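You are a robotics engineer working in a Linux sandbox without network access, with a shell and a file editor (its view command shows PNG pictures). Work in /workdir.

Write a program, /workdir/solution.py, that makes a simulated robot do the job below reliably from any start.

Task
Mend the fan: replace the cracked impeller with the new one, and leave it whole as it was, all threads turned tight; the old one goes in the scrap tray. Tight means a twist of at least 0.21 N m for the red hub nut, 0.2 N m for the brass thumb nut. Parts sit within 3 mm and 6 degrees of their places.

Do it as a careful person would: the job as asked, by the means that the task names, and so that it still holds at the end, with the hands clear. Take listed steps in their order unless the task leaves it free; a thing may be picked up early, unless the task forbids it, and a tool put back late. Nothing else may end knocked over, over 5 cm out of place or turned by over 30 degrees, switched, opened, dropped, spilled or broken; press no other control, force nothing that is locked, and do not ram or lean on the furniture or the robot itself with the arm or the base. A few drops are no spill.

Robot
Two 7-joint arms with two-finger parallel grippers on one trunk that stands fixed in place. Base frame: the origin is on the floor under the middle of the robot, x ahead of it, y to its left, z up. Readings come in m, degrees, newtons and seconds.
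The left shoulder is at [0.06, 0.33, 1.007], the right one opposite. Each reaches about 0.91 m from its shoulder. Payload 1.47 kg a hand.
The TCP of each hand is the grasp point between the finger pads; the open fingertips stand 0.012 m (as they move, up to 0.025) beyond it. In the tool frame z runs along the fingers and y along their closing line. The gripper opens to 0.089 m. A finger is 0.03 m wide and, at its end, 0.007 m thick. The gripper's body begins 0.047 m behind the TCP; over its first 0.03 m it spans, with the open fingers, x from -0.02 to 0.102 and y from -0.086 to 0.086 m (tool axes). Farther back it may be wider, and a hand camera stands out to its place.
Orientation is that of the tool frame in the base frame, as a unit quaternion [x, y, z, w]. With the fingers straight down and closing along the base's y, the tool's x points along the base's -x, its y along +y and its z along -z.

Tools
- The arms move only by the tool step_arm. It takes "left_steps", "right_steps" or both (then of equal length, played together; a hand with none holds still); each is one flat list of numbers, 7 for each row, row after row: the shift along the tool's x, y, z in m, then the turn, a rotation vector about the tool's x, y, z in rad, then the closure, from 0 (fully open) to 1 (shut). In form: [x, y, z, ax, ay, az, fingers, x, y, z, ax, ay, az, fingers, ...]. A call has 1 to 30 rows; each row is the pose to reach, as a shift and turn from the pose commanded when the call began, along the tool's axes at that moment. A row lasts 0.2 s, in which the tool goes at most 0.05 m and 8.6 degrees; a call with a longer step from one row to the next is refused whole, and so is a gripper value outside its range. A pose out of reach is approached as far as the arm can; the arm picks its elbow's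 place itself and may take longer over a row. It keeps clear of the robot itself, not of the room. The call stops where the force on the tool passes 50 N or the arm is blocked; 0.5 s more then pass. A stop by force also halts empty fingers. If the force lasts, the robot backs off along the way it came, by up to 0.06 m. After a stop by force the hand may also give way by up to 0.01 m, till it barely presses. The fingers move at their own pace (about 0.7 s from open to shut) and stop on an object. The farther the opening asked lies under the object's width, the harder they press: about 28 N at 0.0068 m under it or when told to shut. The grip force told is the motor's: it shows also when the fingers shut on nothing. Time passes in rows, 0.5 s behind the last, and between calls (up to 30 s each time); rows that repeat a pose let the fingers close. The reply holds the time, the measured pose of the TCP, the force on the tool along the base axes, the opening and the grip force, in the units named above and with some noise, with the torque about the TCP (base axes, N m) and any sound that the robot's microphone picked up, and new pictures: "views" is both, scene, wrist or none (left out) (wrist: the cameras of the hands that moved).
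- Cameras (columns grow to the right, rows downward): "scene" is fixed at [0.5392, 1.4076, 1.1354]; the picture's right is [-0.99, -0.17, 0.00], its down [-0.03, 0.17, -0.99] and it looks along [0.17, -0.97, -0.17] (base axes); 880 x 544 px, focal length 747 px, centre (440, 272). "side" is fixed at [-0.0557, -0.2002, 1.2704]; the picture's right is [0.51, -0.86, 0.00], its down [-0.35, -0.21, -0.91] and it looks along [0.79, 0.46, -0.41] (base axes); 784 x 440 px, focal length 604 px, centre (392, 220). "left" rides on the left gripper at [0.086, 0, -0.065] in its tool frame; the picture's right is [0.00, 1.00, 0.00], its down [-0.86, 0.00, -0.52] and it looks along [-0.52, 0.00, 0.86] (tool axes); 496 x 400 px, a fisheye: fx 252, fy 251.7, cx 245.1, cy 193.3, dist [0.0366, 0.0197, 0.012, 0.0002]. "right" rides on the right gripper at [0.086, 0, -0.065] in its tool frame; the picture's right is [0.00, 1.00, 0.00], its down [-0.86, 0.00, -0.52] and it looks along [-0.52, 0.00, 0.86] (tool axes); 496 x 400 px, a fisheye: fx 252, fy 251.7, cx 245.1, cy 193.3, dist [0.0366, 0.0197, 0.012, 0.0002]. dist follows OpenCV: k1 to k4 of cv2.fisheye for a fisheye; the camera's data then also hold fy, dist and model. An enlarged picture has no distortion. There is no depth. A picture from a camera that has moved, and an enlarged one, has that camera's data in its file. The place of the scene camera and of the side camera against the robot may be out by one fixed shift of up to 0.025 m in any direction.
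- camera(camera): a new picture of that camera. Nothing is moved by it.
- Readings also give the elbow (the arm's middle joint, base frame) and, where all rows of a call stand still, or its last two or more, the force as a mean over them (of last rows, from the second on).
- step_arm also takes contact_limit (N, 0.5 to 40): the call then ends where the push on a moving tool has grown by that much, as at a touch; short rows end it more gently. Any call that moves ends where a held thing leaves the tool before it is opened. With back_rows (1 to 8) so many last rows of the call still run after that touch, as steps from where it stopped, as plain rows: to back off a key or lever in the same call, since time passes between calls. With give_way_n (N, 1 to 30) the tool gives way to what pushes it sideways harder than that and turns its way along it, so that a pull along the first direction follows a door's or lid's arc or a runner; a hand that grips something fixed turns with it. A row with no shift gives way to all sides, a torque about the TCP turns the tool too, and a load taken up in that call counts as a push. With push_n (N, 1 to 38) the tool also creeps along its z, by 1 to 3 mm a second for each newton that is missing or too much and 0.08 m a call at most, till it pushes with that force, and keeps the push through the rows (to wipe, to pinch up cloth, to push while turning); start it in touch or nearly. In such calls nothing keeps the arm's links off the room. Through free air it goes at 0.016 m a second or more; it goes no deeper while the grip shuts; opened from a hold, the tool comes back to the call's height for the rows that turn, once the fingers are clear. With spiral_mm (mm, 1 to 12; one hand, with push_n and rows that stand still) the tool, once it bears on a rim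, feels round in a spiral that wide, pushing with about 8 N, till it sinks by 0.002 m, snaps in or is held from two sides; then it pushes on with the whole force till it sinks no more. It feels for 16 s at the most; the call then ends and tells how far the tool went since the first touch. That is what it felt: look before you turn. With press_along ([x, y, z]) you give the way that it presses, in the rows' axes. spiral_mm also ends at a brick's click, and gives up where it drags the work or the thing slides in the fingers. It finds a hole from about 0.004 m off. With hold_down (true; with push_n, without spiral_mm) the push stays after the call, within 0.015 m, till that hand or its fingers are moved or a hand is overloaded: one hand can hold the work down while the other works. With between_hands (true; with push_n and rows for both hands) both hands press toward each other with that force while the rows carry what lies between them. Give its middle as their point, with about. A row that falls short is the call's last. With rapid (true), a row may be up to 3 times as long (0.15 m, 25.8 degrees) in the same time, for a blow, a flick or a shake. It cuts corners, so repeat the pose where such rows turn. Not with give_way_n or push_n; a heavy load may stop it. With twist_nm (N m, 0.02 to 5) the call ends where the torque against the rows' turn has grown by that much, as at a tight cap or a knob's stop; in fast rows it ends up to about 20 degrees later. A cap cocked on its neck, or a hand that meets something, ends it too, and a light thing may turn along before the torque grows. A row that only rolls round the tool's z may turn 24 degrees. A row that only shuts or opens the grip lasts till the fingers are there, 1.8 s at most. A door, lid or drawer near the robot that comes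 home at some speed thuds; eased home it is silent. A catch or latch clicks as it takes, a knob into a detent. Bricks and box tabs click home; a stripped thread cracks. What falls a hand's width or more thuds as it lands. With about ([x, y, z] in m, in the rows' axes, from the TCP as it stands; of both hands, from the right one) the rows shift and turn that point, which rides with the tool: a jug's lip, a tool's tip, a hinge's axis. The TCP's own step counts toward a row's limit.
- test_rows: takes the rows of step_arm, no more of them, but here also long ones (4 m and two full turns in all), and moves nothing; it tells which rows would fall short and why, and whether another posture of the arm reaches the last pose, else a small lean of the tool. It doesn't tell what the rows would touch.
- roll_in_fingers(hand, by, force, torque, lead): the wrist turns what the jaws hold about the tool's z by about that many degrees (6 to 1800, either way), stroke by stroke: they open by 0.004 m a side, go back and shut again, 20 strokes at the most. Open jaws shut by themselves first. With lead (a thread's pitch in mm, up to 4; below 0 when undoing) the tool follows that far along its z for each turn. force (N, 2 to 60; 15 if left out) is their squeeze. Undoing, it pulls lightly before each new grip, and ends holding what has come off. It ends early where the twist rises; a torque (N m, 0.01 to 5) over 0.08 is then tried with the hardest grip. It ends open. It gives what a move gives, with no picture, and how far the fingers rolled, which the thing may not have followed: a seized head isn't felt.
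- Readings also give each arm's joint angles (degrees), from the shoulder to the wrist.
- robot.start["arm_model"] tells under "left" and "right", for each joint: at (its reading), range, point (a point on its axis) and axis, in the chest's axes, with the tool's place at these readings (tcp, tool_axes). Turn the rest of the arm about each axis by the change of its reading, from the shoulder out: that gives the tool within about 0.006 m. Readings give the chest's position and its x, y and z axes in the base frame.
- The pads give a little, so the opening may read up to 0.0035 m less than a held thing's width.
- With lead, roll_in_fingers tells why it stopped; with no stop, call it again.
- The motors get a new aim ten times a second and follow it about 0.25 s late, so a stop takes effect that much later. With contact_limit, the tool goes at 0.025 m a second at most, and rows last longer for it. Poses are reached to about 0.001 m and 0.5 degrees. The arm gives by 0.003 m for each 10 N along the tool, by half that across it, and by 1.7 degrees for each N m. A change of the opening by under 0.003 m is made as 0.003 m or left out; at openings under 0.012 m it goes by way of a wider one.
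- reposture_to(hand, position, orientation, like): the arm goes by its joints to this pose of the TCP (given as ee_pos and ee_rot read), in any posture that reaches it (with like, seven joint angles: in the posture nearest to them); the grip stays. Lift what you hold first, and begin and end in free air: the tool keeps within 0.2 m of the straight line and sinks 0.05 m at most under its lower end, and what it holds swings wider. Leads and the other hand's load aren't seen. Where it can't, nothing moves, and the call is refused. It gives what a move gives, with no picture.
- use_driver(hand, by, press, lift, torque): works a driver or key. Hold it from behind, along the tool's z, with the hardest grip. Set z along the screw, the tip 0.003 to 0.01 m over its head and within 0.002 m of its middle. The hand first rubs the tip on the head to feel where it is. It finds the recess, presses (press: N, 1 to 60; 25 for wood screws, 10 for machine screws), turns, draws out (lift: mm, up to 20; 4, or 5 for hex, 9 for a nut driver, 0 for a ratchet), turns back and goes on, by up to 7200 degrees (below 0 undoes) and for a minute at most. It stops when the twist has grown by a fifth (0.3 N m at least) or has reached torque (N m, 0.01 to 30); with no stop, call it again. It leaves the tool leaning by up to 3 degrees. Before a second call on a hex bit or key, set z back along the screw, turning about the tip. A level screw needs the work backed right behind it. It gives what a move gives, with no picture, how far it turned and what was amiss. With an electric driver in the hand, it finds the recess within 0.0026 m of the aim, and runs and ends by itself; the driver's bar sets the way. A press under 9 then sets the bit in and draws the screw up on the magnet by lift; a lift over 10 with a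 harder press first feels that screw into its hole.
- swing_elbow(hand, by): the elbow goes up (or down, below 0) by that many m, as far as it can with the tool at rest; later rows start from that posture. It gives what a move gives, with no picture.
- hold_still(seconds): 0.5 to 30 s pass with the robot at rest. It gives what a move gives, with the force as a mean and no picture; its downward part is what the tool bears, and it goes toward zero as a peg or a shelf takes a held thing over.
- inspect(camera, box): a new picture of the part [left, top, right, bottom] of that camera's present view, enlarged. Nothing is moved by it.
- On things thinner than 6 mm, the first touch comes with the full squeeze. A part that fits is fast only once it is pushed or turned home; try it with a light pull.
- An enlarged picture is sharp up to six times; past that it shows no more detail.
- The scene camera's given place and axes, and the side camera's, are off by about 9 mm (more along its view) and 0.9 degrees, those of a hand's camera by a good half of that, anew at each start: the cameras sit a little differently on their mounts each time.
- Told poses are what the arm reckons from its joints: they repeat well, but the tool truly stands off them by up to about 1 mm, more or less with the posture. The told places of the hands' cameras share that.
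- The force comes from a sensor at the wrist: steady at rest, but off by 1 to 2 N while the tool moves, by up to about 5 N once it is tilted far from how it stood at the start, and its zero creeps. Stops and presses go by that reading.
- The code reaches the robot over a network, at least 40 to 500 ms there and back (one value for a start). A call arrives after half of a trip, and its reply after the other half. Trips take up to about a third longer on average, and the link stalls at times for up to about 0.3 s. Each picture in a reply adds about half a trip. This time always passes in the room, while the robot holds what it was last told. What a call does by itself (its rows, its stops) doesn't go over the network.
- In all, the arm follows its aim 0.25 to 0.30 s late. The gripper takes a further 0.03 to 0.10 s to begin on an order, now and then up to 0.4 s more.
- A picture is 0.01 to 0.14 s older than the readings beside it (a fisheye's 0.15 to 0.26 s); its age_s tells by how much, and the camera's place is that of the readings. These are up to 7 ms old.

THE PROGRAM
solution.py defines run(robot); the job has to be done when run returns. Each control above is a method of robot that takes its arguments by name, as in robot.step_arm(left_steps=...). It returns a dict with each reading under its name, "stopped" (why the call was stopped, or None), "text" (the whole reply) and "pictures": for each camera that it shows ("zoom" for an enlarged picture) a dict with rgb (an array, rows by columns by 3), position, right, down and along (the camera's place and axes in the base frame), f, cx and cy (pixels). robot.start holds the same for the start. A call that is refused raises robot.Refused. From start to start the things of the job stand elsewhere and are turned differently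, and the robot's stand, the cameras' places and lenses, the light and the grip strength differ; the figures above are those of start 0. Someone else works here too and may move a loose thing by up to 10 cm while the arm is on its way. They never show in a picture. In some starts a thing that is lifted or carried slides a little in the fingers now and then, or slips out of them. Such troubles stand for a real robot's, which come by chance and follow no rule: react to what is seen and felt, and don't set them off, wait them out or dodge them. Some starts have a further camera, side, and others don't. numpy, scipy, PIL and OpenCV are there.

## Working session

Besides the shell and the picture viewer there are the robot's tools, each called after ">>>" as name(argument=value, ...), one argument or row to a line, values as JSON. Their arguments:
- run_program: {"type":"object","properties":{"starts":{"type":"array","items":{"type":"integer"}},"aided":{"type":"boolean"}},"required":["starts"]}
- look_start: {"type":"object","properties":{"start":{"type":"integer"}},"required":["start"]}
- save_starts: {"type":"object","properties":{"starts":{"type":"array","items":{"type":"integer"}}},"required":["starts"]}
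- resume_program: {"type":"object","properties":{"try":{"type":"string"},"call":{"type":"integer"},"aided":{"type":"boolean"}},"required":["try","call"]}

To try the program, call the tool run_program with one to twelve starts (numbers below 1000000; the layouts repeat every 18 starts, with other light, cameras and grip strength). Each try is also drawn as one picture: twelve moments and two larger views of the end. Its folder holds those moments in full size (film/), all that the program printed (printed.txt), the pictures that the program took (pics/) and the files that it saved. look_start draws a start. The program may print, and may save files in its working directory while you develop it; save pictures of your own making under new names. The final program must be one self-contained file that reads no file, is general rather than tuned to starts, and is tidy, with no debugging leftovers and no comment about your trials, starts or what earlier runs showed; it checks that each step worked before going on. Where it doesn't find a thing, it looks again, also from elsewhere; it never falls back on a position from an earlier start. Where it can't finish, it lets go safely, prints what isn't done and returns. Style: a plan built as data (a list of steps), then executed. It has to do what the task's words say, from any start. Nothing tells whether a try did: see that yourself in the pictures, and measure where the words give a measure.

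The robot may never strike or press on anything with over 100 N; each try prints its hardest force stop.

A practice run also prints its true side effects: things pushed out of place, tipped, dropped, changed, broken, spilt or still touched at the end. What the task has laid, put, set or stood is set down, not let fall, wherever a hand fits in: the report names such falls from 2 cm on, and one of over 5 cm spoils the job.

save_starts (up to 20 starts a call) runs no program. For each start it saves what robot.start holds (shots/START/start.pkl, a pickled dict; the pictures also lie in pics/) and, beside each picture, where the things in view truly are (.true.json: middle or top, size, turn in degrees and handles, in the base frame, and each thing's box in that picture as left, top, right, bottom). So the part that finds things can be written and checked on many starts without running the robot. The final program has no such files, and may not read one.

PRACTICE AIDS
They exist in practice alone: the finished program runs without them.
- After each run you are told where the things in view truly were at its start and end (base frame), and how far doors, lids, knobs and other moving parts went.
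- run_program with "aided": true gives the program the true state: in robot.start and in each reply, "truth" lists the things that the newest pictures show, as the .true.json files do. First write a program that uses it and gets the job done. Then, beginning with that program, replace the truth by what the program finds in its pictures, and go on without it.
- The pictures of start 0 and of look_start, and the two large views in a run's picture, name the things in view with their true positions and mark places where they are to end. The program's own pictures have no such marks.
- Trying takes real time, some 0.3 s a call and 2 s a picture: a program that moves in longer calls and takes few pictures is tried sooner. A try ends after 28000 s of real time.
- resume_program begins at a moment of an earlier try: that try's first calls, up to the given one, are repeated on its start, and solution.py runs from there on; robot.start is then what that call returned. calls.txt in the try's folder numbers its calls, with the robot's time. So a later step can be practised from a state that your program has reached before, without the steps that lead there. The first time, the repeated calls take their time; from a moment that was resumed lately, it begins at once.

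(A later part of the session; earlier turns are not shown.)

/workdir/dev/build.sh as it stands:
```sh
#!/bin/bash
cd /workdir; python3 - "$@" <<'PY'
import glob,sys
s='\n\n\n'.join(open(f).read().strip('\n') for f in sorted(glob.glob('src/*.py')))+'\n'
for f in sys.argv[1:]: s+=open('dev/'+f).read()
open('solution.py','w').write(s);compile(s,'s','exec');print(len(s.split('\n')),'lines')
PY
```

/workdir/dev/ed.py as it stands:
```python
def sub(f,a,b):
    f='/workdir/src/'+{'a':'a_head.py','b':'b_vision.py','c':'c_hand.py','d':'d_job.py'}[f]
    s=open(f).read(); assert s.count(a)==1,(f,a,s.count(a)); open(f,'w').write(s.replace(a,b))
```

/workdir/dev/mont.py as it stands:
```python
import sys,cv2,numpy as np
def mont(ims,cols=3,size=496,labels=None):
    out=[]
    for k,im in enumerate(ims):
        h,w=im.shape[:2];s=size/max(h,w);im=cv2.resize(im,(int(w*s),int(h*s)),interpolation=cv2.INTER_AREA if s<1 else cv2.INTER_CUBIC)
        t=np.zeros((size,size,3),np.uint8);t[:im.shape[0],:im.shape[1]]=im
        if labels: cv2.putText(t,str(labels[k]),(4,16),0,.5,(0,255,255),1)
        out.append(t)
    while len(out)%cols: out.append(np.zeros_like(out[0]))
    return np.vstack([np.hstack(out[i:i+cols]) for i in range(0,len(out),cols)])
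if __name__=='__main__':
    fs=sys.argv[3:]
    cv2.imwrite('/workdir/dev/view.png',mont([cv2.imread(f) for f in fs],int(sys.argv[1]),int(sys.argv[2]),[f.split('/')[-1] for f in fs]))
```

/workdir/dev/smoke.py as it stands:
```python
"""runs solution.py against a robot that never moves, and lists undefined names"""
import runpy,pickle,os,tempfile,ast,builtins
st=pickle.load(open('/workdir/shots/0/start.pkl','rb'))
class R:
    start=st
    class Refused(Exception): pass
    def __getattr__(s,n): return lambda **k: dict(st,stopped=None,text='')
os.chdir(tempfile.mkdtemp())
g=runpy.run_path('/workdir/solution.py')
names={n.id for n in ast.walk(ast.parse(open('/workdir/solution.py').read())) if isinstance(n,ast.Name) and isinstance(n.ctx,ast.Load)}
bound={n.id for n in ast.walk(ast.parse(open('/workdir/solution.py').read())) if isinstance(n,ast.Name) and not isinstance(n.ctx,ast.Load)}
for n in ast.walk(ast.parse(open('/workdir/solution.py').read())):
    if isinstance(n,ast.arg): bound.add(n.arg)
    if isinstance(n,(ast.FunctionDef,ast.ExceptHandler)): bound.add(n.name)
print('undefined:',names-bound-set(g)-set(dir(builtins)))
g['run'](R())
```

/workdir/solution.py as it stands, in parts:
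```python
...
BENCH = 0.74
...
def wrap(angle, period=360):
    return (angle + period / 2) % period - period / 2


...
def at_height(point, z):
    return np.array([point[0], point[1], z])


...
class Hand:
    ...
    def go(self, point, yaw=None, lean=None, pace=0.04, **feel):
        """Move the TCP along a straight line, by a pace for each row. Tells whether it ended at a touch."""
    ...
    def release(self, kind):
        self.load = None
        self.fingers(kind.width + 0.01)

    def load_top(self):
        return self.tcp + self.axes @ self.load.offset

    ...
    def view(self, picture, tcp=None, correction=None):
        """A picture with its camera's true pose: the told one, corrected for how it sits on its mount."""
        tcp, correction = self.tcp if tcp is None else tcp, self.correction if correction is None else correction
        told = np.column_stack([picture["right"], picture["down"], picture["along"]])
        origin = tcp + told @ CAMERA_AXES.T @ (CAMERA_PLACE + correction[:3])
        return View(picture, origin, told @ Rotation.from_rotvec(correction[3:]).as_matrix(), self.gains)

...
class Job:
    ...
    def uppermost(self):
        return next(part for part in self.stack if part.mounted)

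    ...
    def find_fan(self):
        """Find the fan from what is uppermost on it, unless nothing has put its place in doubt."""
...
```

View /workdir/runs/041_start1029/film.png

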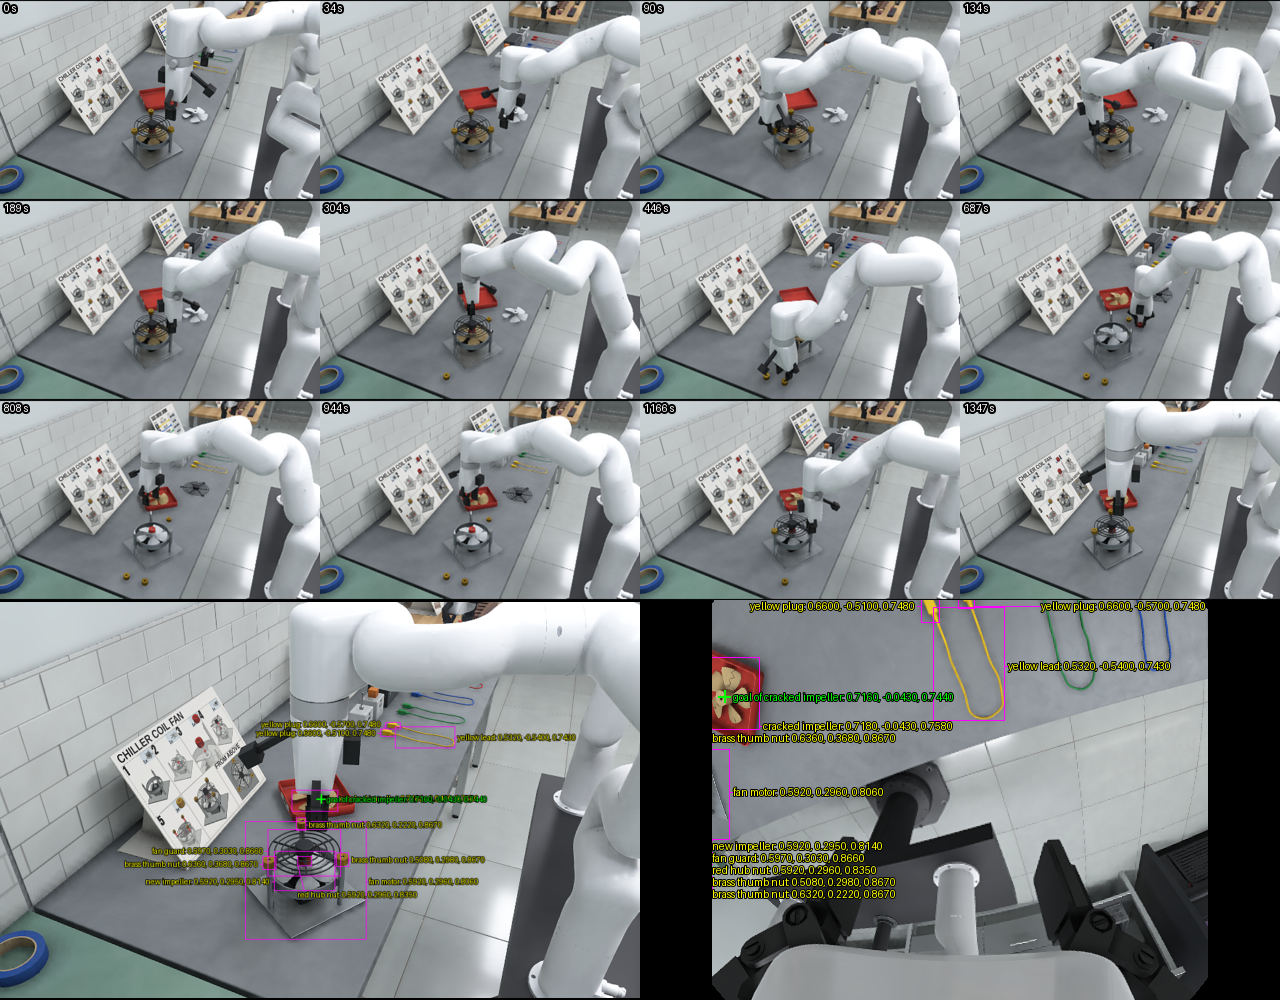

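```bash
cd /workdir && md5sum solution.py runs/041_start1020/solution.py && python3 - <<'EOF'
import cv2,glob,numpy as np,sys
sys.path.insert(0,'dev')
from mont import mont
ims=[]
for d in sorted(glob.glob('runs/041_start*')):
    pics=sorted(glob.glob(d+'/pics/*_zoom.png'),key=lambda p:int(p.split('/')[-1].split('_')[0]))
    im=cv2.imread(pics[-7]);cv2.putText(im,d[-4:],(8,40),0,1.3,(0,255,0),3);ims.append(im)
cv2.imwrite('dev/view.png',mont(ims,6,260))
EOF
```

```text
7ac40e21e66340a5cf5e3655a4afe9b5  solution.py
7ac40e21e66340a5cf5e3655a4afe9b5  runs/041_start1020/solution.py
```

View /workdir/dev/view.png

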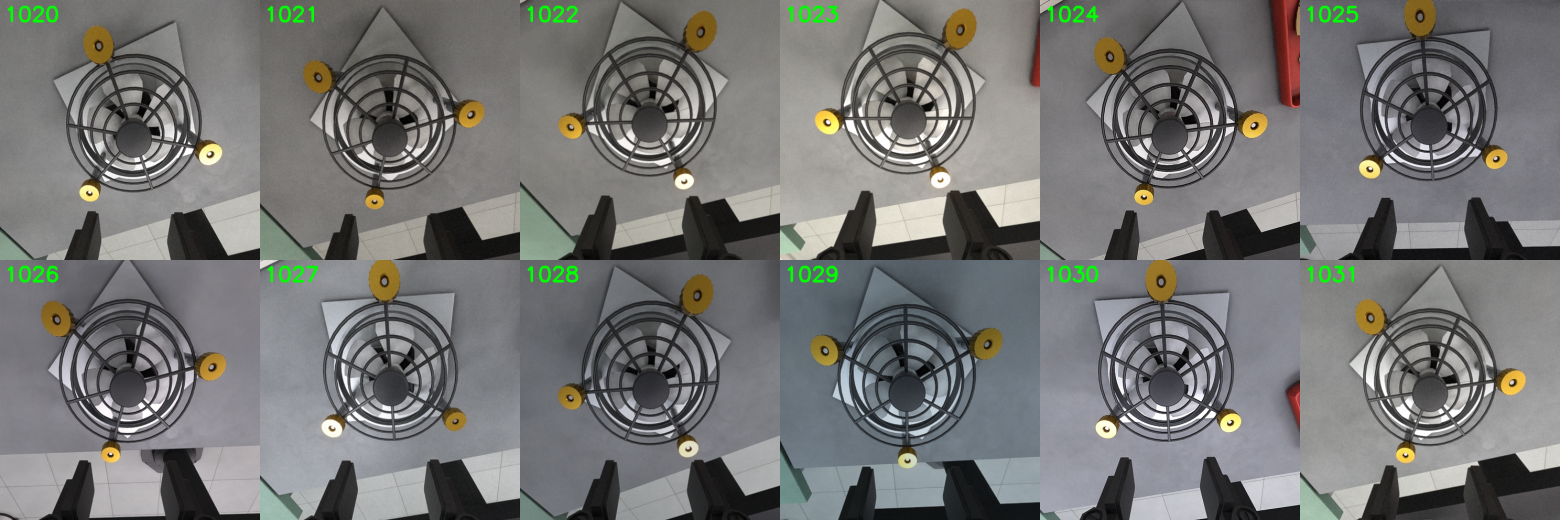

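```bash
cd /workdir/dev && cat > edit11.py <<'EOF'
from ed import sub
sub('d','''        self.fan_known = False
        self.drawn, self.swung = np.zeros(3), 0.0       # how far the robot has slid and turned the fan
''','''        self.fan_known = False
        self.drawn, self.swung = np.zeros(3), 0.0       # how far the robot has slid and turned the fan
        self.slid = False                               # it has done so since the fan was last found
''')
sub('d','''        self.fan, self.spin = at_height(centre, BENCH), self.spin + wrap(spin - self.spin, 120)
''','''        centre, turn = at_height(centre, BENCH), wrap(spin - self.spin, 120)
        if self.slid:
            self.drawn, self.swung, self.slid = self.drawn + centre - self.fan, self.swung + turn, False
        self.fan, self.spin = centre, self.spin + turn
''')
sub('d','''        hand, part, start, spin = self.left, self.uppermost(), self.fan, self.spin
''','''        hand, part = self.left, self.uppermost()
''')
sub('d','''        self.drawn = self.drawn + shift
        self.fan_known = False
        hand.go(hand.tcp + shift, hand.yaw + turn, pace=0.006)
        part.top = hand.load_top()
        hand.release(part.kind)
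        self.find_fan()
        self.drawn, self.swung = self.drawn - shift + self.fan - start, self.swung + self.spin - spin
''','''        self.fan_known, self.slid = False, True
        hand.go(hand.tcp + shift, hand.yaw + turn, pace=0.006)
        part.top = hand.load_top()
        hand.release(part.kind)
        self.find_fan()
''')
EOF
python3 edit11.py && ./build.sh && cd .. && python3 dev/smoke.py | tail -1 | cut -c1-60; awk 'length>120{print FILENAME": "FNR}' solution.py; diff dev/solution_v2.py solution.py; sed -n '/def push_fan_back/,/raise Trouble/p' solution.py; cp solution.py dev/solution_v3.py; md5sum solution.py
```

```text
1384 lines
Not done: survey; tune camera; look closer; draw fan near; m
752a753
>         self.slid = False                               # it has done so since the fan was last found
890c891,894
<         self.fan, self.spin = at_height(centre, BENCH), self.spin + wrap(spin - self.spin, 120)
---
>         centre, turn = at_height(centre, BENCH), wrap(spin - self.spin, 120)
>         if self.slid:
>             self.drawn, self.swung, self.slid = self.drawn + centre - self.fan, self.swung + turn, False
>         self.fan, self.spin = centre, self.spin + turn
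1018c1022
<         hand, part, start, spin = self.left, self.uppermost(), self.fan, self.spin
---
>         hand, part = self.left, self.uppermost()
1021,1022c1025
<         self.drawn = self.drawn + shift
<         self.fan_known = False
---
>         self.fan_known, self.slid = False, True
1027d1029
<         self.drawn, self.swung = self.drawn - shift + self.fan - start, self.swung + self.spin - spin
    def push_fan_back(self):
        for slack in (0.003, 0.003, 0.006, 0.02):
            self.find_fan()
            if np.linalg.norm(self.drawn) < slack:
                return
            self.slide_fan(-self.drawn, -self.swung)
        raise Trouble("the fan does not go back to its place")
111f8d92ddd29975d88fcef1ff380593  solution.py
```

>>> run_program(
  starts=[1032,1033,1034,1035,1036,1037,1038,1039,1040,1041,1042,1048],
)

```text
start 1032: the program ran to its end; ended at 1116 s after 536 calls; force stops 0; side effects: none; picture: runs/042_start1032/film.png
truly, at the start (base frame, m): fan motor middle [0.59, 0.348, 0.806], turned -107.0 degrees; new impeller middle [0.452, 0.12, 0.754], turned 164.0 degrees; fan guard middle [0.599, 0.345, 0.866], turned -107.0 degrees; red hub nut middle [0.59, 0.348, 0.835], turned -107.0 degrees; brass thumb nut middle [0.671, 0.323, 0.867], turned -107.0 degrees; brass thumb nut middle [0.572, 0.43, 0.867], turned -107.0 degrees; brass thumb nut middle [0.529, 0.291, 0.867], turned -107.0 degrees; cracked impeller middle [0.591, 0.348, 0.814], turned -107.0 degrees; scrap top [0.636, -0.095, 0.744], turned -90.0 degrees; scrap tray middle [0.636, -0.095, 0.755], turned -90.0 degrees
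truly, at the end (base frame, m): fan motor middle [0.59, 0.347, 0.806], turned -107.0 degrees; new impeller middle [0.591, 0.347, 0.814], turned -180.0 degrees; fan guard middle [0.599, 0.344, 0.866], turned -107.0 degrees; red hub nut middle [0.59, 0.347, 0.835], turned -170.0 degrees; brass thumb nut middle [0.67, 0.322, 0.867], turned -167.0 degrees; brass thumb nut middle [0.571, 0.429, 0.867], turned 41.0 degrees; brass thumb nut middle [0.528, 0.29, 0.867], turned 175.0 degrees; cracked impeller middle [0.637, -0.096, 0.758], turned -146.0 degrees; scrap top [0.636, -0.095, 0.744], turned -90.0 degrees; yellow lead middle [0.482, -0.49, 0.743]; yellow plug middle [0.61, -0.46, 0.748], turned -90.0 degrees; yellow plug middle [0.61, -0.52, 0.748], turned -90.0 degrees
unscrew second thumb nut: the second thumb nut slipped out of the fingers
The hub nut bears 0.31 N m.
The first thumb nut bears 0.36 N m.
The second thumb nut bears 0.29 N m.
The third thumb nut bears 0.32 N m.
The fan is mended.

start 1033: the program ran to its end; ended at 1204 s after 556 calls; force stops 0; side effects: none; picture: runs/042_start1033/film.png
truly, at the start (base frame, m): fan motor middle [0.654, 0.142, 0.806], turned -98.0 degrees; new impeller middle [0.541, -0.157, 0.754], turned 30.0 degrees; fan guard middle [0.663, 0.141, 0.866], turned -98.0 degrees; red hub nut middle [0.654, 0.142, 0.835], turned -98.0 degrees; brass thumb nut middle [0.737, 0.13, 0.867], turned -98.0 degrees; brass thumb nut middle [0.623, 0.22, 0.867], turned -98.0 degrees; brass thumb nut middle [0.602, 0.076, 0.867], turned -98.0 degrees; cracked impeller middle [0.654, 0.143, 0.814], turned -98.0 degrees; scrap top [0.736, -0.095, 0.744], turned -90.0 degrees
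truly, at the end (base frame, m): fan motor middle [0.654, 0.143, 0.806], turned -96.0 degrees; new impeller middle [0.654, 0.143, 0.814], turned 46.0 degrees; fan guard middle [0.663, 0.142, 0.866], turned -96.0 degrees; red hub nut middle [0.654, 0.143, 0.835], turned -175.0 degrees; brass thumb nut middle [0.737, 0.134, 0.867], turned -157.0 degrees; brass thumb nut middle [0.62, 0.22, 0.867], turned -166.0 degrees; brass thumb nut middle [0.604, 0.076, 0.867], turned -159.0 degrees; cracked impeller middle [0.738, -0.097, 0.758], turned -107.0 degrees; scrap top [0.736, -0.095, 0.744], turned -90.0 degrees; yellow lead middle [0.582, -0.49, 0.743]; yellow plug middle [0.71, -0.46, 0.748], turned -90.0 degrees; yellow plug middle [0.71, -0.52, 0.748], turned -90.0 degrees
The hub nut bears 0.41 N m.
The first thumb nut bears 0.36 N m.
put on second thumb nut: the second thumb nut slipped out of the fingers
The second thumb nut bears 0.34 N m.
The third thumb nut bears 0.35 N m.
The fan is mended.

start 1034: the program ran to its end; ended at 1090 s after 499 calls; force stops 0; side effects: none; picture: runs/042_start1034/film.png
truly, at the start (base frame, m): fan motor middle [0.48, 0.031, 0.806], turned -109.0 degrees; new impeller middle [0.356, -0.231, 0.754], turned -58.0 degrees; fan guard middle [0.488, 0.029, 0.866], turned -109.0 degrees; red hub nut middle [0.48, 0.031, 0.835], turned -109.0 degrees; brass thumb nut middle [0.56, 0.004, 0.867], turned -109.0 degrees; brass thumb nut middle [0.464, 0.114, 0.867], turned -109.0 degrees; brass thumb nut middle [0.417, -0.024, 0.867], turned -109.0 degrees; cracked impeller middle [0.48, 0.032, 0.814], turned -109.0 degrees; scrap top [0.586, -0.195, 0.744], turned -90.0 degrees; scrap tray middle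 [0.586, -0.195, 0.755], turned -90.0 degrees
truly, at the end (base frame, m): fan motor middle [0.48, 0.032, 0.806], turned -109.0 degrees; new impeller middle [0.48, 0.032, 0.814], turned -37.0 degrees; fan guard middle [0.488, 0.029, 0.866], turned -109.0 degrees; red hub nut middle [0.48, 0.032, 0.835], turned 168.0 degrees; brass thumb nut middle [0.56, 0.005, 0.867], turned -168.0 degrees; brass thumb nut middle [0.464, 0.114, 0.867], turned -177.0 degrees; brass thumb nut middle [0.417, -0.024, 0.867], turned -168.0 degrees; cracked impeller middle [0.589, -0.195, 0.758], turned -109.0 degrees; scrap top [0.586, -0.195, 0.744], turned -90.0 degrees; yellow plug middle [0.56, -0.56, 0.748], turned -90.0 degrees; yellow lead middle [0.432, -0.59, 0.743]; yellow plug middle [0.56, -0.62, 0.748], turned -90.0 degrees
The hub nut bears 0.35 N m.
The first thumb nut bears 0.30 N m.
The second thumb nut bears 0.37 N m.
The third thumb nut bears 0.32 N m.
The fan is mended.

start 1035: the program ran to its end; ended at 1137 s after 509 calls; force stops 0; side effects: none; picture: runs/042_start1035/film.png
truly, at the start (base frame, m): fan motor middle [0.559, 0.204, 0.806], turned -41.0 degrees; new impeller middle [0.484, -0.096, 0.754], turned -25.0 degrees; fan guard middle [0.565, 0.211, 0.866], turned -41.0 degrees; red hub nut middle [0.559, 0.204, 0.835], turned -41.0 degrees; brass thumb nut middle [0.614, 0.268, 0.867], turned -41.0 degrees; brass thumb nut middle [0.477, 0.22, 0.867], turned -41.0 degrees; brass thumb nut middle [0.586, 0.125, 0.867], turned -41.0 degrees; cracked impeller middle [0.559, 0.205, 0.814], turned -41.0 degrees; scrap top [0.686, -0.145, 0.744], turned -90.0 degrees; scrap tray middle [0.686, -0.145, 0.755], turned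 -90.0 degrees
truly, at the end (base frame, m): fan motor middle [0.558, 0.205, 0.806], turned -41.0 degrees; new impeller middle [0.558, 0.205, 0.814], turned 30.0 degrees; fan guard middle [0.565, 0.211, 0.866], turned -41.0 degrees; red hub nut middle [0.558, 0.205, 0.835], turned -97.0 degrees; brass thumb nut middle [0.613, 0.268, 0.867], turned -104.0 degrees; brass thumb nut middle [0.476, 0.221, 0.867], turned -104.0 degrees; brass thumb nut middle [0.586, 0.125, 0.867], turned -98.0 degrees; cracked impeller middle [0.687, -0.146, 0.758], turned -71.0 degrees; scrap top [0.686, -0.145, 0.744], turned -90.0 degrees; yellow lead middle [0.532, -0.54, 0.743]; yellow plug middle [0.66, -0.51, 0.748], turned -90.0 degrees; yellow plug middle [0.66, -0.57, 0.748], turned -90.0 degrees
The hub nut bears 0.38 N m.
The first thumb nut bears 0.32 N m.
The second thumb nut bears 0.34 N m.
The third thumb nut bears 0.37 N m.
The fan is mended.

start 1036: the program ran to its end; ended at 1088 s after 538 calls; force stops 0; side effects: none; picture: runs/042_start1036/film.png
truly, at the start (base frame, m): fan motor middle [0.524, 0.16, 0.806], turned -17.0 degrees; new impeller middle [0.398, -0.143, 0.754], turned 120.0 degrees; fan guard middle [0.526, 0.169, 0.866], turned -17.0 degrees; red hub nut middle [0.524, 0.16, 0.835], turned -17.0 degrees; brass thumb nut middle [0.548, 0.241, 0.867], turned -17.0 degrees; brass thumb nut middle [0.442, 0.141, 0.867], turned -17.0 degrees; brass thumb nut middle [0.581, 0.099, 0.867], turned -17.0 degrees; cracked impeller middle [0.523, 0.16, 0.814], turned -17.0 degrees; scrap top [0.586, -0.095, 0.744], turned -90.0 degrees; scrap tray middle [0.586, -0.095, 0.755], turned -90.0 degrees
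truly, at the end (base frame, m): fan motor middle [0.523, 0.16, 0.806], turned -17.0 degrees; new impeller middle [0.524, 0.159, 0.814], turned 126.0 degrees; fan guard middle [0.526, 0.168, 0.866], turned -16.0 degrees; red hub nut middle [0.523, 0.16, 0.835], turned -179.0 degrees; brass thumb nut middle [0.547, 0.241, 0.867], turned -74.0 degrees; brass thumb nut middle [0.441, 0.141, 0.867], turned -90.0 degrees; brass thumb nut middle [0.581, 0.099, 0.867], turned -85.0 degrees; cracked impeller middle [0.587, -0.097, 0.758], turned -36.0 degrees; scrap top [0.586, -0.095, 0.744], turned -90.0 degrees; yellow lead middle [0.432, -0.49, 0.743]; yellow plug middle [0.56, -0.52, 0.748], turned -90.0 degrees; yellow plug middle [0.56, -0.46, 0.748], turned -90.0 degrees
put on hub nut: the hub nut is no longer where it was
The hub nut bears 0.39 N m.
The first thumb nut bears 0.29 N m.
The second thumb nut bears 0.29 N m.
The third thumb nut bears 0.31 N m.
The fan is mended.

start 1037: the program ran to its end; ended at 1151 s after 519 calls; force stops 0; side effects: none; picture: runs/042_start1037/film.png
truly, at the start (base frame, m): fan motor middle [0.615, 0.264, 0.806], turned -64.0 degrees; new impeller middle [0.447, 0.028, 0.754], turned -121.0 degrees; fan guard middle [0.623, 0.267, 0.866], turned -64.0 degrees; red hub nut middle [0.615, 0.264, 0.835], turned -64.0 degrees; brass thumb nut middle [0.691, 0.301, 0.867], turned -64.0 degrees; brass thumb nut middle [0.545, 0.31, 0.867], turned -64.0 degrees; brass thumb nut middle [0.61, 0.18, 0.867], turned -64.0 degrees; cracked impeller middle [0.615, 0.264, 0.814], turned -64.0 degrees; scrap top [0.647, -0.054, 0.744], turned -86.0 degrees; scrap tray middle [0.647, -0.054, 0.755], turned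 -86.0 degrees
truly, at the end (base frame, m): fan motor middle [0.615, 0.263, 0.806], turned -64.0 degrees; new impeller middle [0.616, 0.264, 0.814], turned -65.0 degrees; fan guard middle [0.624, 0.267, 0.866], turned -64.0 degrees; red hub nut middle [0.615, 0.263, 0.835], turned -138.0 degrees; brass thumb nut middle [0.691, 0.3, 0.867], turned -139.0 degrees; brass thumb nut middle [0.546, 0.31, 0.867], turned -122.0 degrees; brass thumb nut middle [0.61, 0.18, 0.867], turned -124.0 degrees; cracked impeller middle [0.65, -0.052, 0.758], turned -84.0 degrees; scrap top [0.647, -0.054, 0.744], turned -86.0 degrees; yellow lead middle [0.482, -0.54, 0.743]; yellow plug middle [0.61, -0.51, 0.748], turned -90.0 degrees; yellow plug middle [0.61, -0.57, 0.748], turned -90.0 degrees
The hub nut bears 0.39 N m.
The first thumb nut bears 0.29 N m.
The second thumb nut bears 0.33 N m.
The third thumb nut bears 0.29 N m.
The fan is mended.

start 1038: the program ran to its end; ended at 1239 s after 575 calls; force stops 0; side effects: none; picture: runs/042_start1038/film.png
truly, at the start (base frame, m): fan motor middle [0.69, 0.063, 0.806], turned -97.0 degrees; new impeller middle [0.537, -0.244, 0.754], turned -43.0 degrees; fan guard middle [0.699, 0.062, 0.866], turned -97.0 degrees; red hub nut middle [0.69, 0.063, 0.835], turned -97.0 degrees; brass thumb nut middle [0.773, 0.053, 0.867], turned -97.0 degrees; brass thumb nut middle [0.657, 0.14, 0.867], turned -97.0 degrees; brass thumb nut middle [0.64, -0.004, 0.867], turned -97.0 degrees; cracked impeller middle [0.69, 0.064, 0.814], turned -97.0 degrees; scrap top [0.736, -0.245, 0.744], turned -90.0 degrees; scrap tray middle [0.736, -0.245, 0.755], turned -90.0 degrees
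truly, at the end (base frame, m): fan motor middle [0.689, 0.066, 0.806], turned -94.0 degrees; new impeller middle [0.689, 0.066, 0.814], turned -23.0 degrees; fan guard middle [0.699, 0.064, 0.866], turned -94.0 degrees; red hub nut middle [0.689, 0.066, 0.835], turned -145.0 degrees; brass thumb nut middle [0.773, 0.059, 0.867], turned -157.0 degrees; brass thumb nut middle [0.653, 0.141, 0.867], turned -142.0 degrees; brass thumb nut middle [0.642, -0.004, 0.867], turned -149.0 degrees; cracked impeller middle [0.737, -0.244, 0.758], turned -93.0 degrees; scrap top [0.736, -0.245, 0.744], turned -90.0 degrees; yellow lead middle [0.582, -0.64, 0.743]
The hub nut bears 0.40 N m.
The first thumb nut bears 0.32 N m.
The second thumb nut bears 0.29 N m.
The third thumb nut bears 0.34 N m.
The fan is mended.

start 1039: the program ran to its end; ended at 1264 s after 600 calls; force stops 0; side effects: none; picture: runs/042_start1039/film.png
truly, at the start (base frame, m): fan motor middle [0.656, 0.119, 0.806], turned -65.0 degrees; new impeller middle [0.462, -0.161, 0.754], turned 65.0 degrees; fan guard middle [0.664, 0.122, 0.866], turned -65.0 degrees; red hub nut middle [0.656, 0.119, 0.835], turned -65.0 degrees; brass thumb nut middle [0.732, 0.154, 0.867], turned -65.0 degrees; brass thumb nut middle [0.587, 0.167, 0.867], turned -65.0 degrees; brass thumb nut middle [0.649, 0.035, 0.867], turned -65.0 degrees; cracked impeller middle [0.656, 0.119, 0.814], turned -65.0 degrees; scrap top [0.686, -0.245, 0.744], turned -90.0 degrees
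truly, at the end (base frame, m): fan motor middle [0.654, 0.118, 0.806], turned -63.0 degrees; new impeller middle [0.654, 0.118, 0.814], turned 81.0 degrees; fan guard middle [0.662, 0.122, 0.866], turned -63.0 degrees; red hub nut middle [0.654, 0.118, 0.835], turned -107.0 degrees; brass thumb nut middle [0.728, 0.157, 0.867], turned 87.0 degrees; brass thumb nut middle [0.583, 0.164, 0.867], turned -104.0 degrees; brass thumb nut middle [0.65, 0.034, 0.867], turned -113.0 degrees; cracked impeller middle [0.688, -0.244, 0.758], turned 167.0 degrees; scrap top [0.686, -0.245, 0.744], turned -90.0 degrees; yellow lead middle [0.532, -0.64, 0.743]; yellow plug middle [0.66, -0.61, 0.748], turned -90.0 degrees
scrap cracked impeller: the cracked impeller is no longer where it was
The hub nut bears 0.37 N m.
The first thumb nut bears 0.33 N m.
The second thumb nut bears 0.33 N m.
The third thumb nut bears 0.37 N m.
The fan is mended.

start 1040: the program ran to its end; ended at 1067 s after 507 calls; force stops 0; side effects: none; picture: runs/042_start1040/film.png
truly, at the start (base frame, m): fan motor middle [0.615, 0.126, 0.806], turned -138.0 degrees; new impeller middle [0.507, -0.1, 0.754], turned -2.0 degrees; fan guard middle [0.621, 0.119, 0.866], turned -138.0 degrees; red hub nut middle [0.615, 0.126, 0.835], turned -138.0 degrees; brass thumb nut middle [0.672, 0.063, 0.867], turned -138.0 degrees; brass thumb nut middle [0.641, 0.206, 0.867], turned -138.0 degrees; brass thumb nut middle [0.533, 0.108, 0.867], turned -138.0 degrees; cracked impeller middle [0.616, 0.126, 0.814], turned -138.0 degrees; scrap top [0.461, -0.296, 0.744], turned -16.0 degrees; scrap tray middle [0.461, -0.296, 0.755], turned -16.0 degrees
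truly, at the end (base frame, m): fan motor middle [0.615, 0.126, 0.806], turned -138.0 degrees; new impeller middle [0.615, 0.125, 0.814], turned 10.0 degrees; fan guard middle [0.622, 0.119, 0.866], turned -138.0 degrees; red hub nut middle [0.615, 0.126, 0.835], turned 156.0 degrees; brass thumb nut middle [0.672, 0.063, 0.867], turned 137.0 degrees; brass thumb nut middle [0.641, 0.206, 0.867], turned 162.0 degrees; brass thumb nut middle [0.533, 0.108, 0.867], turned 140.0 degrees; cracked impeller middle [0.462, -0.297, 0.758], turned -177.0 degrees; scrap top [0.461, -0.296, 0.744], turned -16.0 degrees; yellow lead middle [0.482, -0.64, 0.743]; yellow plug middle [0.61, -0.61, 0.748], turned -90.0 degrees; scrap tray middle [0.461, -0.296, 0.755], turned -16.0 degrees; yellow plug middle [0.61, -0.67, 0.748], turned -90.0 degrees
The hub nut bears 0.35 N m.
The first thumb nut bears 0.35 N m.
The second thumb nut bears 0.34 N m.
The third thumb nut bears 0.31 N m.
The fan is mended.

start 1041: the program ran to its end; ended at 1104 s after 538 calls; force stops 0; side effects: none; picture: runs/042_start1041/film.png
truly, at the start (base frame, m): fan motor middle [0.626, 0.196, 0.806], turned -133.0 degrees; new impeller middle [0.478, -0.053, 0.754], turned 39.0 degrees; fan guard middle [0.632, 0.19, 0.866], turned -133.0 degrees; red hub nut middle [0.626, 0.196, 0.835], turned -133.0 degrees; brass thumb nut middle [0.687, 0.139, 0.867], turned -133.0 degrees; brass thumb nut middle [0.645, 0.278, 0.867], turned -133.0 degrees; brass thumb nut middle [0.545, 0.172, 0.867], turned -133.0 degrees; cracked impeller middle [0.626, 0.197, 0.814], turned -133.0 degrees; scrap top [0.686, -0.095, 0.744], turned -90.0 degrees; scrap tray middle [0.686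, -0.095, 0.755], turned -90.0 degrees
truly, at the end (base frame, m): fan motor middle [0.626, 0.196, 0.806], turned -133.0 degrees; new impeller middle [0.626, 0.196, 0.814], turned 81.0 degrees; fan guard middle [0.632, 0.19, 0.866], turned -133.0 degrees; red hub nut middle [0.626, 0.196, 0.835], turned 63.0 degrees; brass thumb nut middle [0.687, 0.139, 0.867], turned 152.0 degrees; brass thumb nut middle [0.644, 0.278, 0.867], turned 166.0 degrees; brass thumb nut middle [0.545, 0.172, 0.867], turned 153.0 degrees; cracked impeller middle [0.691, -0.095, 0.758], turned -153.0 degrees; scrap top [0.686, -0.095, 0.744], turned -90.0 degrees; yellow lead middle [0.532, -0.49, 0.743]; yellow plug middle [0.66, -0.52, 0.748], turned -90.0 degrees; yellow plug middle [0.66, -0.46, 0.748], turned -90.0 degrees
put on hub nut: the hub nut is no longer where it was
The hub nut bears 0.34 N m.
The first thumb nut bears 0.34 N m.
The second thumb nut bears 0.29 N m.
The third thumb nut bears 0.29 N m.
The fan is mended.

start 1042: the program ran to its end; ended at 1392 s after 617 calls; force stops 0; side effects: none; picture: runs/042_start1042/film.png
truly, at the start (base frame, m): fan motor middle [0.626, 0.063, 0.806], turned -80.0 degrees; new impeller middle [0.43, -0.166, 0.754], turned 2.0 degrees; fan guard middle [0.634, 0.065, 0.866], turned -80.0 degrees; red hub nut middle [0.626, 0.063, 0.835], turned -80.0 degrees; brass thumb nut middle [0.708, 0.078, 0.867], turned -80.0 degrees; brass thumb nut middle [0.571, 0.127, 0.867], turned -80.0 degrees; brass thumb nut middle [0.597, -0.016, 0.867], turned -80.0 degrees; cracked impeller middle [0.626, 0.063, 0.814], turned -80.0 degrees; scrap top [0.636, -0.195, 0.744], turned -90.0 degrees; scrap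 tray middle [0.636, -0.195, 0.755], turned -90.0 degrees
truly, at the end (base frame, m): fan motor middle [0.628, 0.065, 0.806], turned -79.0 degrees; new impeller middle [0.627, 0.064, 0.814], turned -8.0 degrees; fan guard middle [0.637, 0.065, 0.866], turned -79.0 degrees; red hub nut middle [0.628, 0.065, 0.835], turned -152.0 degrees; brass thumb nut middle [0.71, 0.081, 0.867], turned -125.0 degrees; brass thumb nut middle [0.573, 0.128, 0.867], turned -147.0 degrees; brass thumb nut middle [0.601, -0.015, 0.867], turned -146.0 degrees; cracked impeller middle [0.638, -0.196, 0.758], turned -98.0 degrees; scrap top [0.636, -0.195, 0.744], turned -90.0 degrees; yellow lead middle [0.482, -0.59, 0.743]; yellow plug middle [0.61, -0.56, 0.748], turned -90.0 degrees; yellow plug middle [0.61, -0.62, 0.748], turned -90.0 degrees
The hub nut bears 0.39 N m.
The first thumb nut bears 0.30 N m.
The second thumb nut bears 0.31 N m.
The third thumb nut bears 0.29 N m.
push fan back: the left arm does not reach [0.626 0.061 0.888]
push fan back: the left arm does not reach [0.626 0.062 0.889]
push fan back: the left arm does not reach [0.625 0.063 0.889]
push fan back: the left arm does not reach [0.626 0.063 0.888]
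The fan is mended.

start 1048: the program ran to its end; ended at 1110 s after 525 calls; force stops 0; side effects: none; picture: runs/042_start1048/film.png
truly, at the start (base frame, m): fan motor middle [0.704, 0.178, 0.806], turned -103.0 degrees; new impeller middle [0.488, 0.097, 0.754], turned 66.0 degrees; fan guard middle [0.713, 0.176, 0.866], turned -103.0 degrees; red hub nut middle [0.704, 0.178, 0.835], turned -103.0 degrees; brass thumb nut middle [0.786, 0.16, 0.867], turned -103.0 degrees; brass thumb nut middle [0.679, 0.258, 0.867], turned -103.0 degrees; brass thumb nut middle [0.647, 0.116, 0.867], turned -103.0 degrees; cracked impeller middle [0.704, 0.178, 0.814], turned -103.0 degrees; scrap top [0.578, -0.136, 0.744], turned 24.0 degrees; scrap tray middle [0.578, -0.136, 0.755], turned 24.0 degrees
truly, at the end (base frame, m): fan motor middle [0.706, 0.179, 0.806], turned -103.0 degrees; new impeller middle [0.707, 0.178, 0.814], turned 112.0 degrees; fan guard middle [0.715, 0.177, 0.866], turned -104.0 degrees; red hub nut middle [0.706, 0.179, 0.835], turned 171.0 degrees; brass thumb nut middle [0.788, 0.16, 0.867], turned 175.0 degrees; brass thumb nut middle [0.682, 0.259, 0.867], turned -158.0 degrees; brass thumb nut middle [0.649, 0.118, 0.867], turned -159.0 degrees; cracked impeller middle [0.579, -0.137, 0.758], turned -130.0 degrees; scrap top [0.578, -0.136, 0.744], turned 24.0 degrees; yellow lead middle [0.532, -0.49, 0.743]; yellow plug middle [0.66, -0.46, 0.748], turned -90.0 degrees; yellow plug middle [0.66, -0.52, 0.748], turned -90.0 degrees
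The hub nut bears 0.39 N m.
The first thumb nut bears 0.33 N m.
The second thumb nut bears 0.30 N m.
The third thumb nut bears 0.35 N m.
The fan is mended.
```

```bash
cd /workdir && for f in runs/038_start16/log.txt $(grep -l "push_fan_back" runs/0[23]*_start{2,4,12,13,16,30,31,34}/log.txt 2>/dev/null | tail -3); do echo "== $f"; awk '/push_fan_back/{p=1} /look_over/{p=0} p' $f | grep -E "w 0.03[678]|settle_fan" | cut -c1-135 | head -9; done
```

```text
== runs/038_start16/log.txt
 591 1154.7     l 1 [0.6013 0.0685 0.8888] yaw -46.9 lean 0.2 J 19.3 -14.7 w 0.0373 F [-0.9, -0.2, 0.0] Tz -0.14   
 592 1156.6     l 6 [0.619  0.0623 0.8888] yaw -49.7 lean -0.9 J 19.0 -17.3 w 0.0373 F [-17.4, 6.3, 5.8] Tz -0.15   
 593 1157.9     l 3 [0.6248 0.0608 0.8888] yaw -49.9 lean -0.0 J 19.0 -17.5 w 0.0373 F [-19.3, 5.0, 6.0] Tz -0.23   
 598 1163.8 settle_fan [0.6241 0.0615 0.74  ] 12.061646889362706
== runs/026_start30/log.txt
 575 1071.9     l 1 [0.6108 0.1002 0.8882] yaw -61.1 lean -0.3 J 15.2 -33.1 w 0.0372 F [-1.0, 0.0, 0.4] Tz 0.07   
 576 1075.7     l 16 [0.6846 0.0649 0.8877] yaw -60.9 lean -1.0 J 13.4 -33.4 w 0.0372 F [-18.1, 6.4, 4.5] Tz 0.12   
 581 1081.5 settle_fan [0.6836 0.0667 0.74  ] 2.557227653244958
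 589 1092.5     l 1 [0.6834 0.0663 0.8879] yaw -57.5 lean 0.2 J 12.9 -30.2 w 0.0372 F [-0.1, 0.1, 0.0] Tz -0.2   
 590 1093.8     l 3 [0.6837 0.0657 0.8879] yaw -57.6 lean -0.9 J 12.6 -30.2 w 0.0372 F [-17.9, 8.7, 5.4] Tz -0.04   
 595 1099.3 settle_fan [0.6835 0.0668 0.74  ] 2.492876654341856
 603 1108.7     l 1 [0.6832 0.0667 0.8877] yaw -56.9 lean -0.1 J 12.4 -29.5 w 0.0372 F [1.3, 0.2, -0.4] Tz 0.0   
 604 1110.0     l 3 [0.6839 0.0664 0.8875] yaw -57.2 lean -1.3 J 12.2 -29.9 w 0.0372 F [-17.2, 10.0, 5.4] Tz -0.15   
 609 1115.7 settle_fan [0.6833 0.0668 0.74  ] 2.5387033643277945
== runs/026_start31/log.txt
 564 1045.0     l 1 [0.637  0.1224 0.8881] yaw -33.0 lean -0.1 J 17.9 -6.8 w 0.0372 F [1.0, -2.8, 0.2] Tz 0.15   
 565 1046.6     l 5 [0.6499 0.1193 0.8879] yaw -33.0 lean -1.0 J 17.6 -7.3 w 0.0372 F [-15.5, 0.5, 4.6] Tz 0.07   
 570 1051.5 settle_fan [0.6484 0.1192 0.74  ] 28.583304705448157
 578 1059.7     l 1 [0.6485 0.1199 0.8877] yaw -31.4 lean -0.1 J 16.7 -5.7 w 0.0372 F [-1.2, -1.0, 0.1] Tz 0.18   
 579 1061.0     l 3 [0.649  0.1198 0.8877] yaw -31.6 lean -1.1 J 16.6 -5.9 w 0.0372 F [-17.2, 2.9, 5.4] Tz -0.02   
 584 1065.9 settle_fan [0.6487 0.1198 0.74  ] 28.51611830736031
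 592 1074.3     l 1 [0.6486 0.12   0.8873] yaw -31.2 lean -0.1 J 16.2 -5.9 w 0.0372 F [-1.8, -1.5, 0.4] Tz 0.0   
 593 1075.8     l 3 [0.6491 0.1197 0.8873] yaw -31.5 lean -1.3 J 16.0 -6.0 w 0.0372 F [-17.7, 1.9, 5.4] Tz 0.02   
 598 1080.7 settle_fan [0.6489 0.1196 0.74  ] 28.474054797678427
== runs/026_start34/log.txt
 613 1151.0     l 1 [0.6104 0.0739 0.8879] yaw -49.1 lean 0.1 J 27.7 -13.9 w 0.0373 F [0.4, 0.5, 0.3] Tz -0.12   
 614 1152.6     l 5 [0.6199 0.067  0.8877] yaw -49.2 lean -1.0 J 27.1 -14.0 w 0.0373 F [-15.4, 10.0, 5.9] Tz 0.01   
 619 1157.9 settle_fan [0.619  0.0686 0.74  ] 12.221240321380073
 627 1166.8     l 1 [0.619  0.0681 0.8877] yaw -47.5 lean -0.7 J 25.9 -12.9 w 0.0373 F [0.4, 0.3, 0.0] Tz 0.23   
 628 1168.0     l 3 [0.6195 0.0676 0.8879] yaw -47.6 lean -1.9 J 25.5 -12.9 w 0.0373 F [-15.2, 10.8, 5.7] Tz -0.06   
 633 1173.2 settle_fan [0.6187 0.0687 0.74  ] 12.159394541415061
 641 1182.3     l 1 [0.6186 0.0685 0.8882] yaw -47.9 lean -0.0 J 24.9 -13.6 w 0.0373 F [-1.8, -1.4, 0.5] Tz 0.16   
 642 1183.5     l 3 [0.6192 0.068  0.8879] yaw -48.1 lean -1.5 J 24.5 -13.8 w 0.0373 F [-18.5, 10.1, 7.0] Tz -0.11   
 647 1189.4 settle_fan [0.6192 0.069  0.74  ] 12.29878649776893
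```

```bash
cd /workdir; md5sum solution.py dev/solution_v3.py; ls; ls dev src; grep -n "no.progress\|allclose" solution.py; cat dev/build.sh dev/ed.py
```

```text
111f8d92ddd29975d88fcef1ff380593  solution.py
111f8d92ddd29975d88fcef1ff380593  dev/solution_v3.py
dev
pics
runs
shots
solution.py
src
start0
dev:
_res.py
base.py
build.sh
cal1.py
cal5.npy
dbg.py
drops.py
e1.py
e2.py
e3.py
e4.py
e5.py
e6.py
e7.py
ed.py
edit1.py
edit10.py
edit11.py
edit2.py
edit3.py
edit4.py
edit5.py
edit6.py
edit7.py
edit8.py
edit9.py
ev1.py
ev2.py
g1.py
g2.py
lg.sh
lib.py
m_left_0.png
m_left_1.png
m_right_0.png
m_right_1.png
m_scene_0.png
m_scene_1.png
m_side_0.png
m_side_1.png
mkres.py
mont.py
montage.py
old_vision.py
pic.py
rad.py
s1.py
show.py
sl1.py
smoke.py
solution_v1.py
solution_v2.py
solution_v3.py
spots.py
spots2.py
src_v1
src_v2
st.py
stage.py
stage2.py
sv.py
sv2.py
top.py
top0.png
top1.png
v1.png
v2.png
view.png
vis.py
wi.py
x1.py
x2.py
x3.py
x4.py
x5.py
x6.py
x7.py
zone.py
zone1.py
zone2.py
zone3.py
zs.py

src:
a_head.py
b_vision.py
c_hand.py
d_job.py
554:            if np.linalg.norm(self.tcp - start) < 0.001 and np.allclose(self.axes, before, atol=0.02):
#!/bin/bash
cd /workdir; python3 - "$@" <<'PY'
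import glob,sys
s='\n\n\n'.join(open(f).read().strip('\n') for f in sorted(glob.glob('src/*.py')))+'\n'
for f in sys.argv[1:]: s+=open('dev/'+f).read()
open('solution.py','w').write(s);compile(s,'s','exec');print(len(s.split('\n')),'lines')
PY
def sub(f,a,b):
    f='/workdir/src/'+{'a':'a_head.py','b':'b_vision.py','c':'c_hand.py','d':'d_job.py'}[f]
    s=open(f).read(); assert s.count(a)==1,(f,a,s.count(a)); open(f,'w').write(s.replace(a,b))
```

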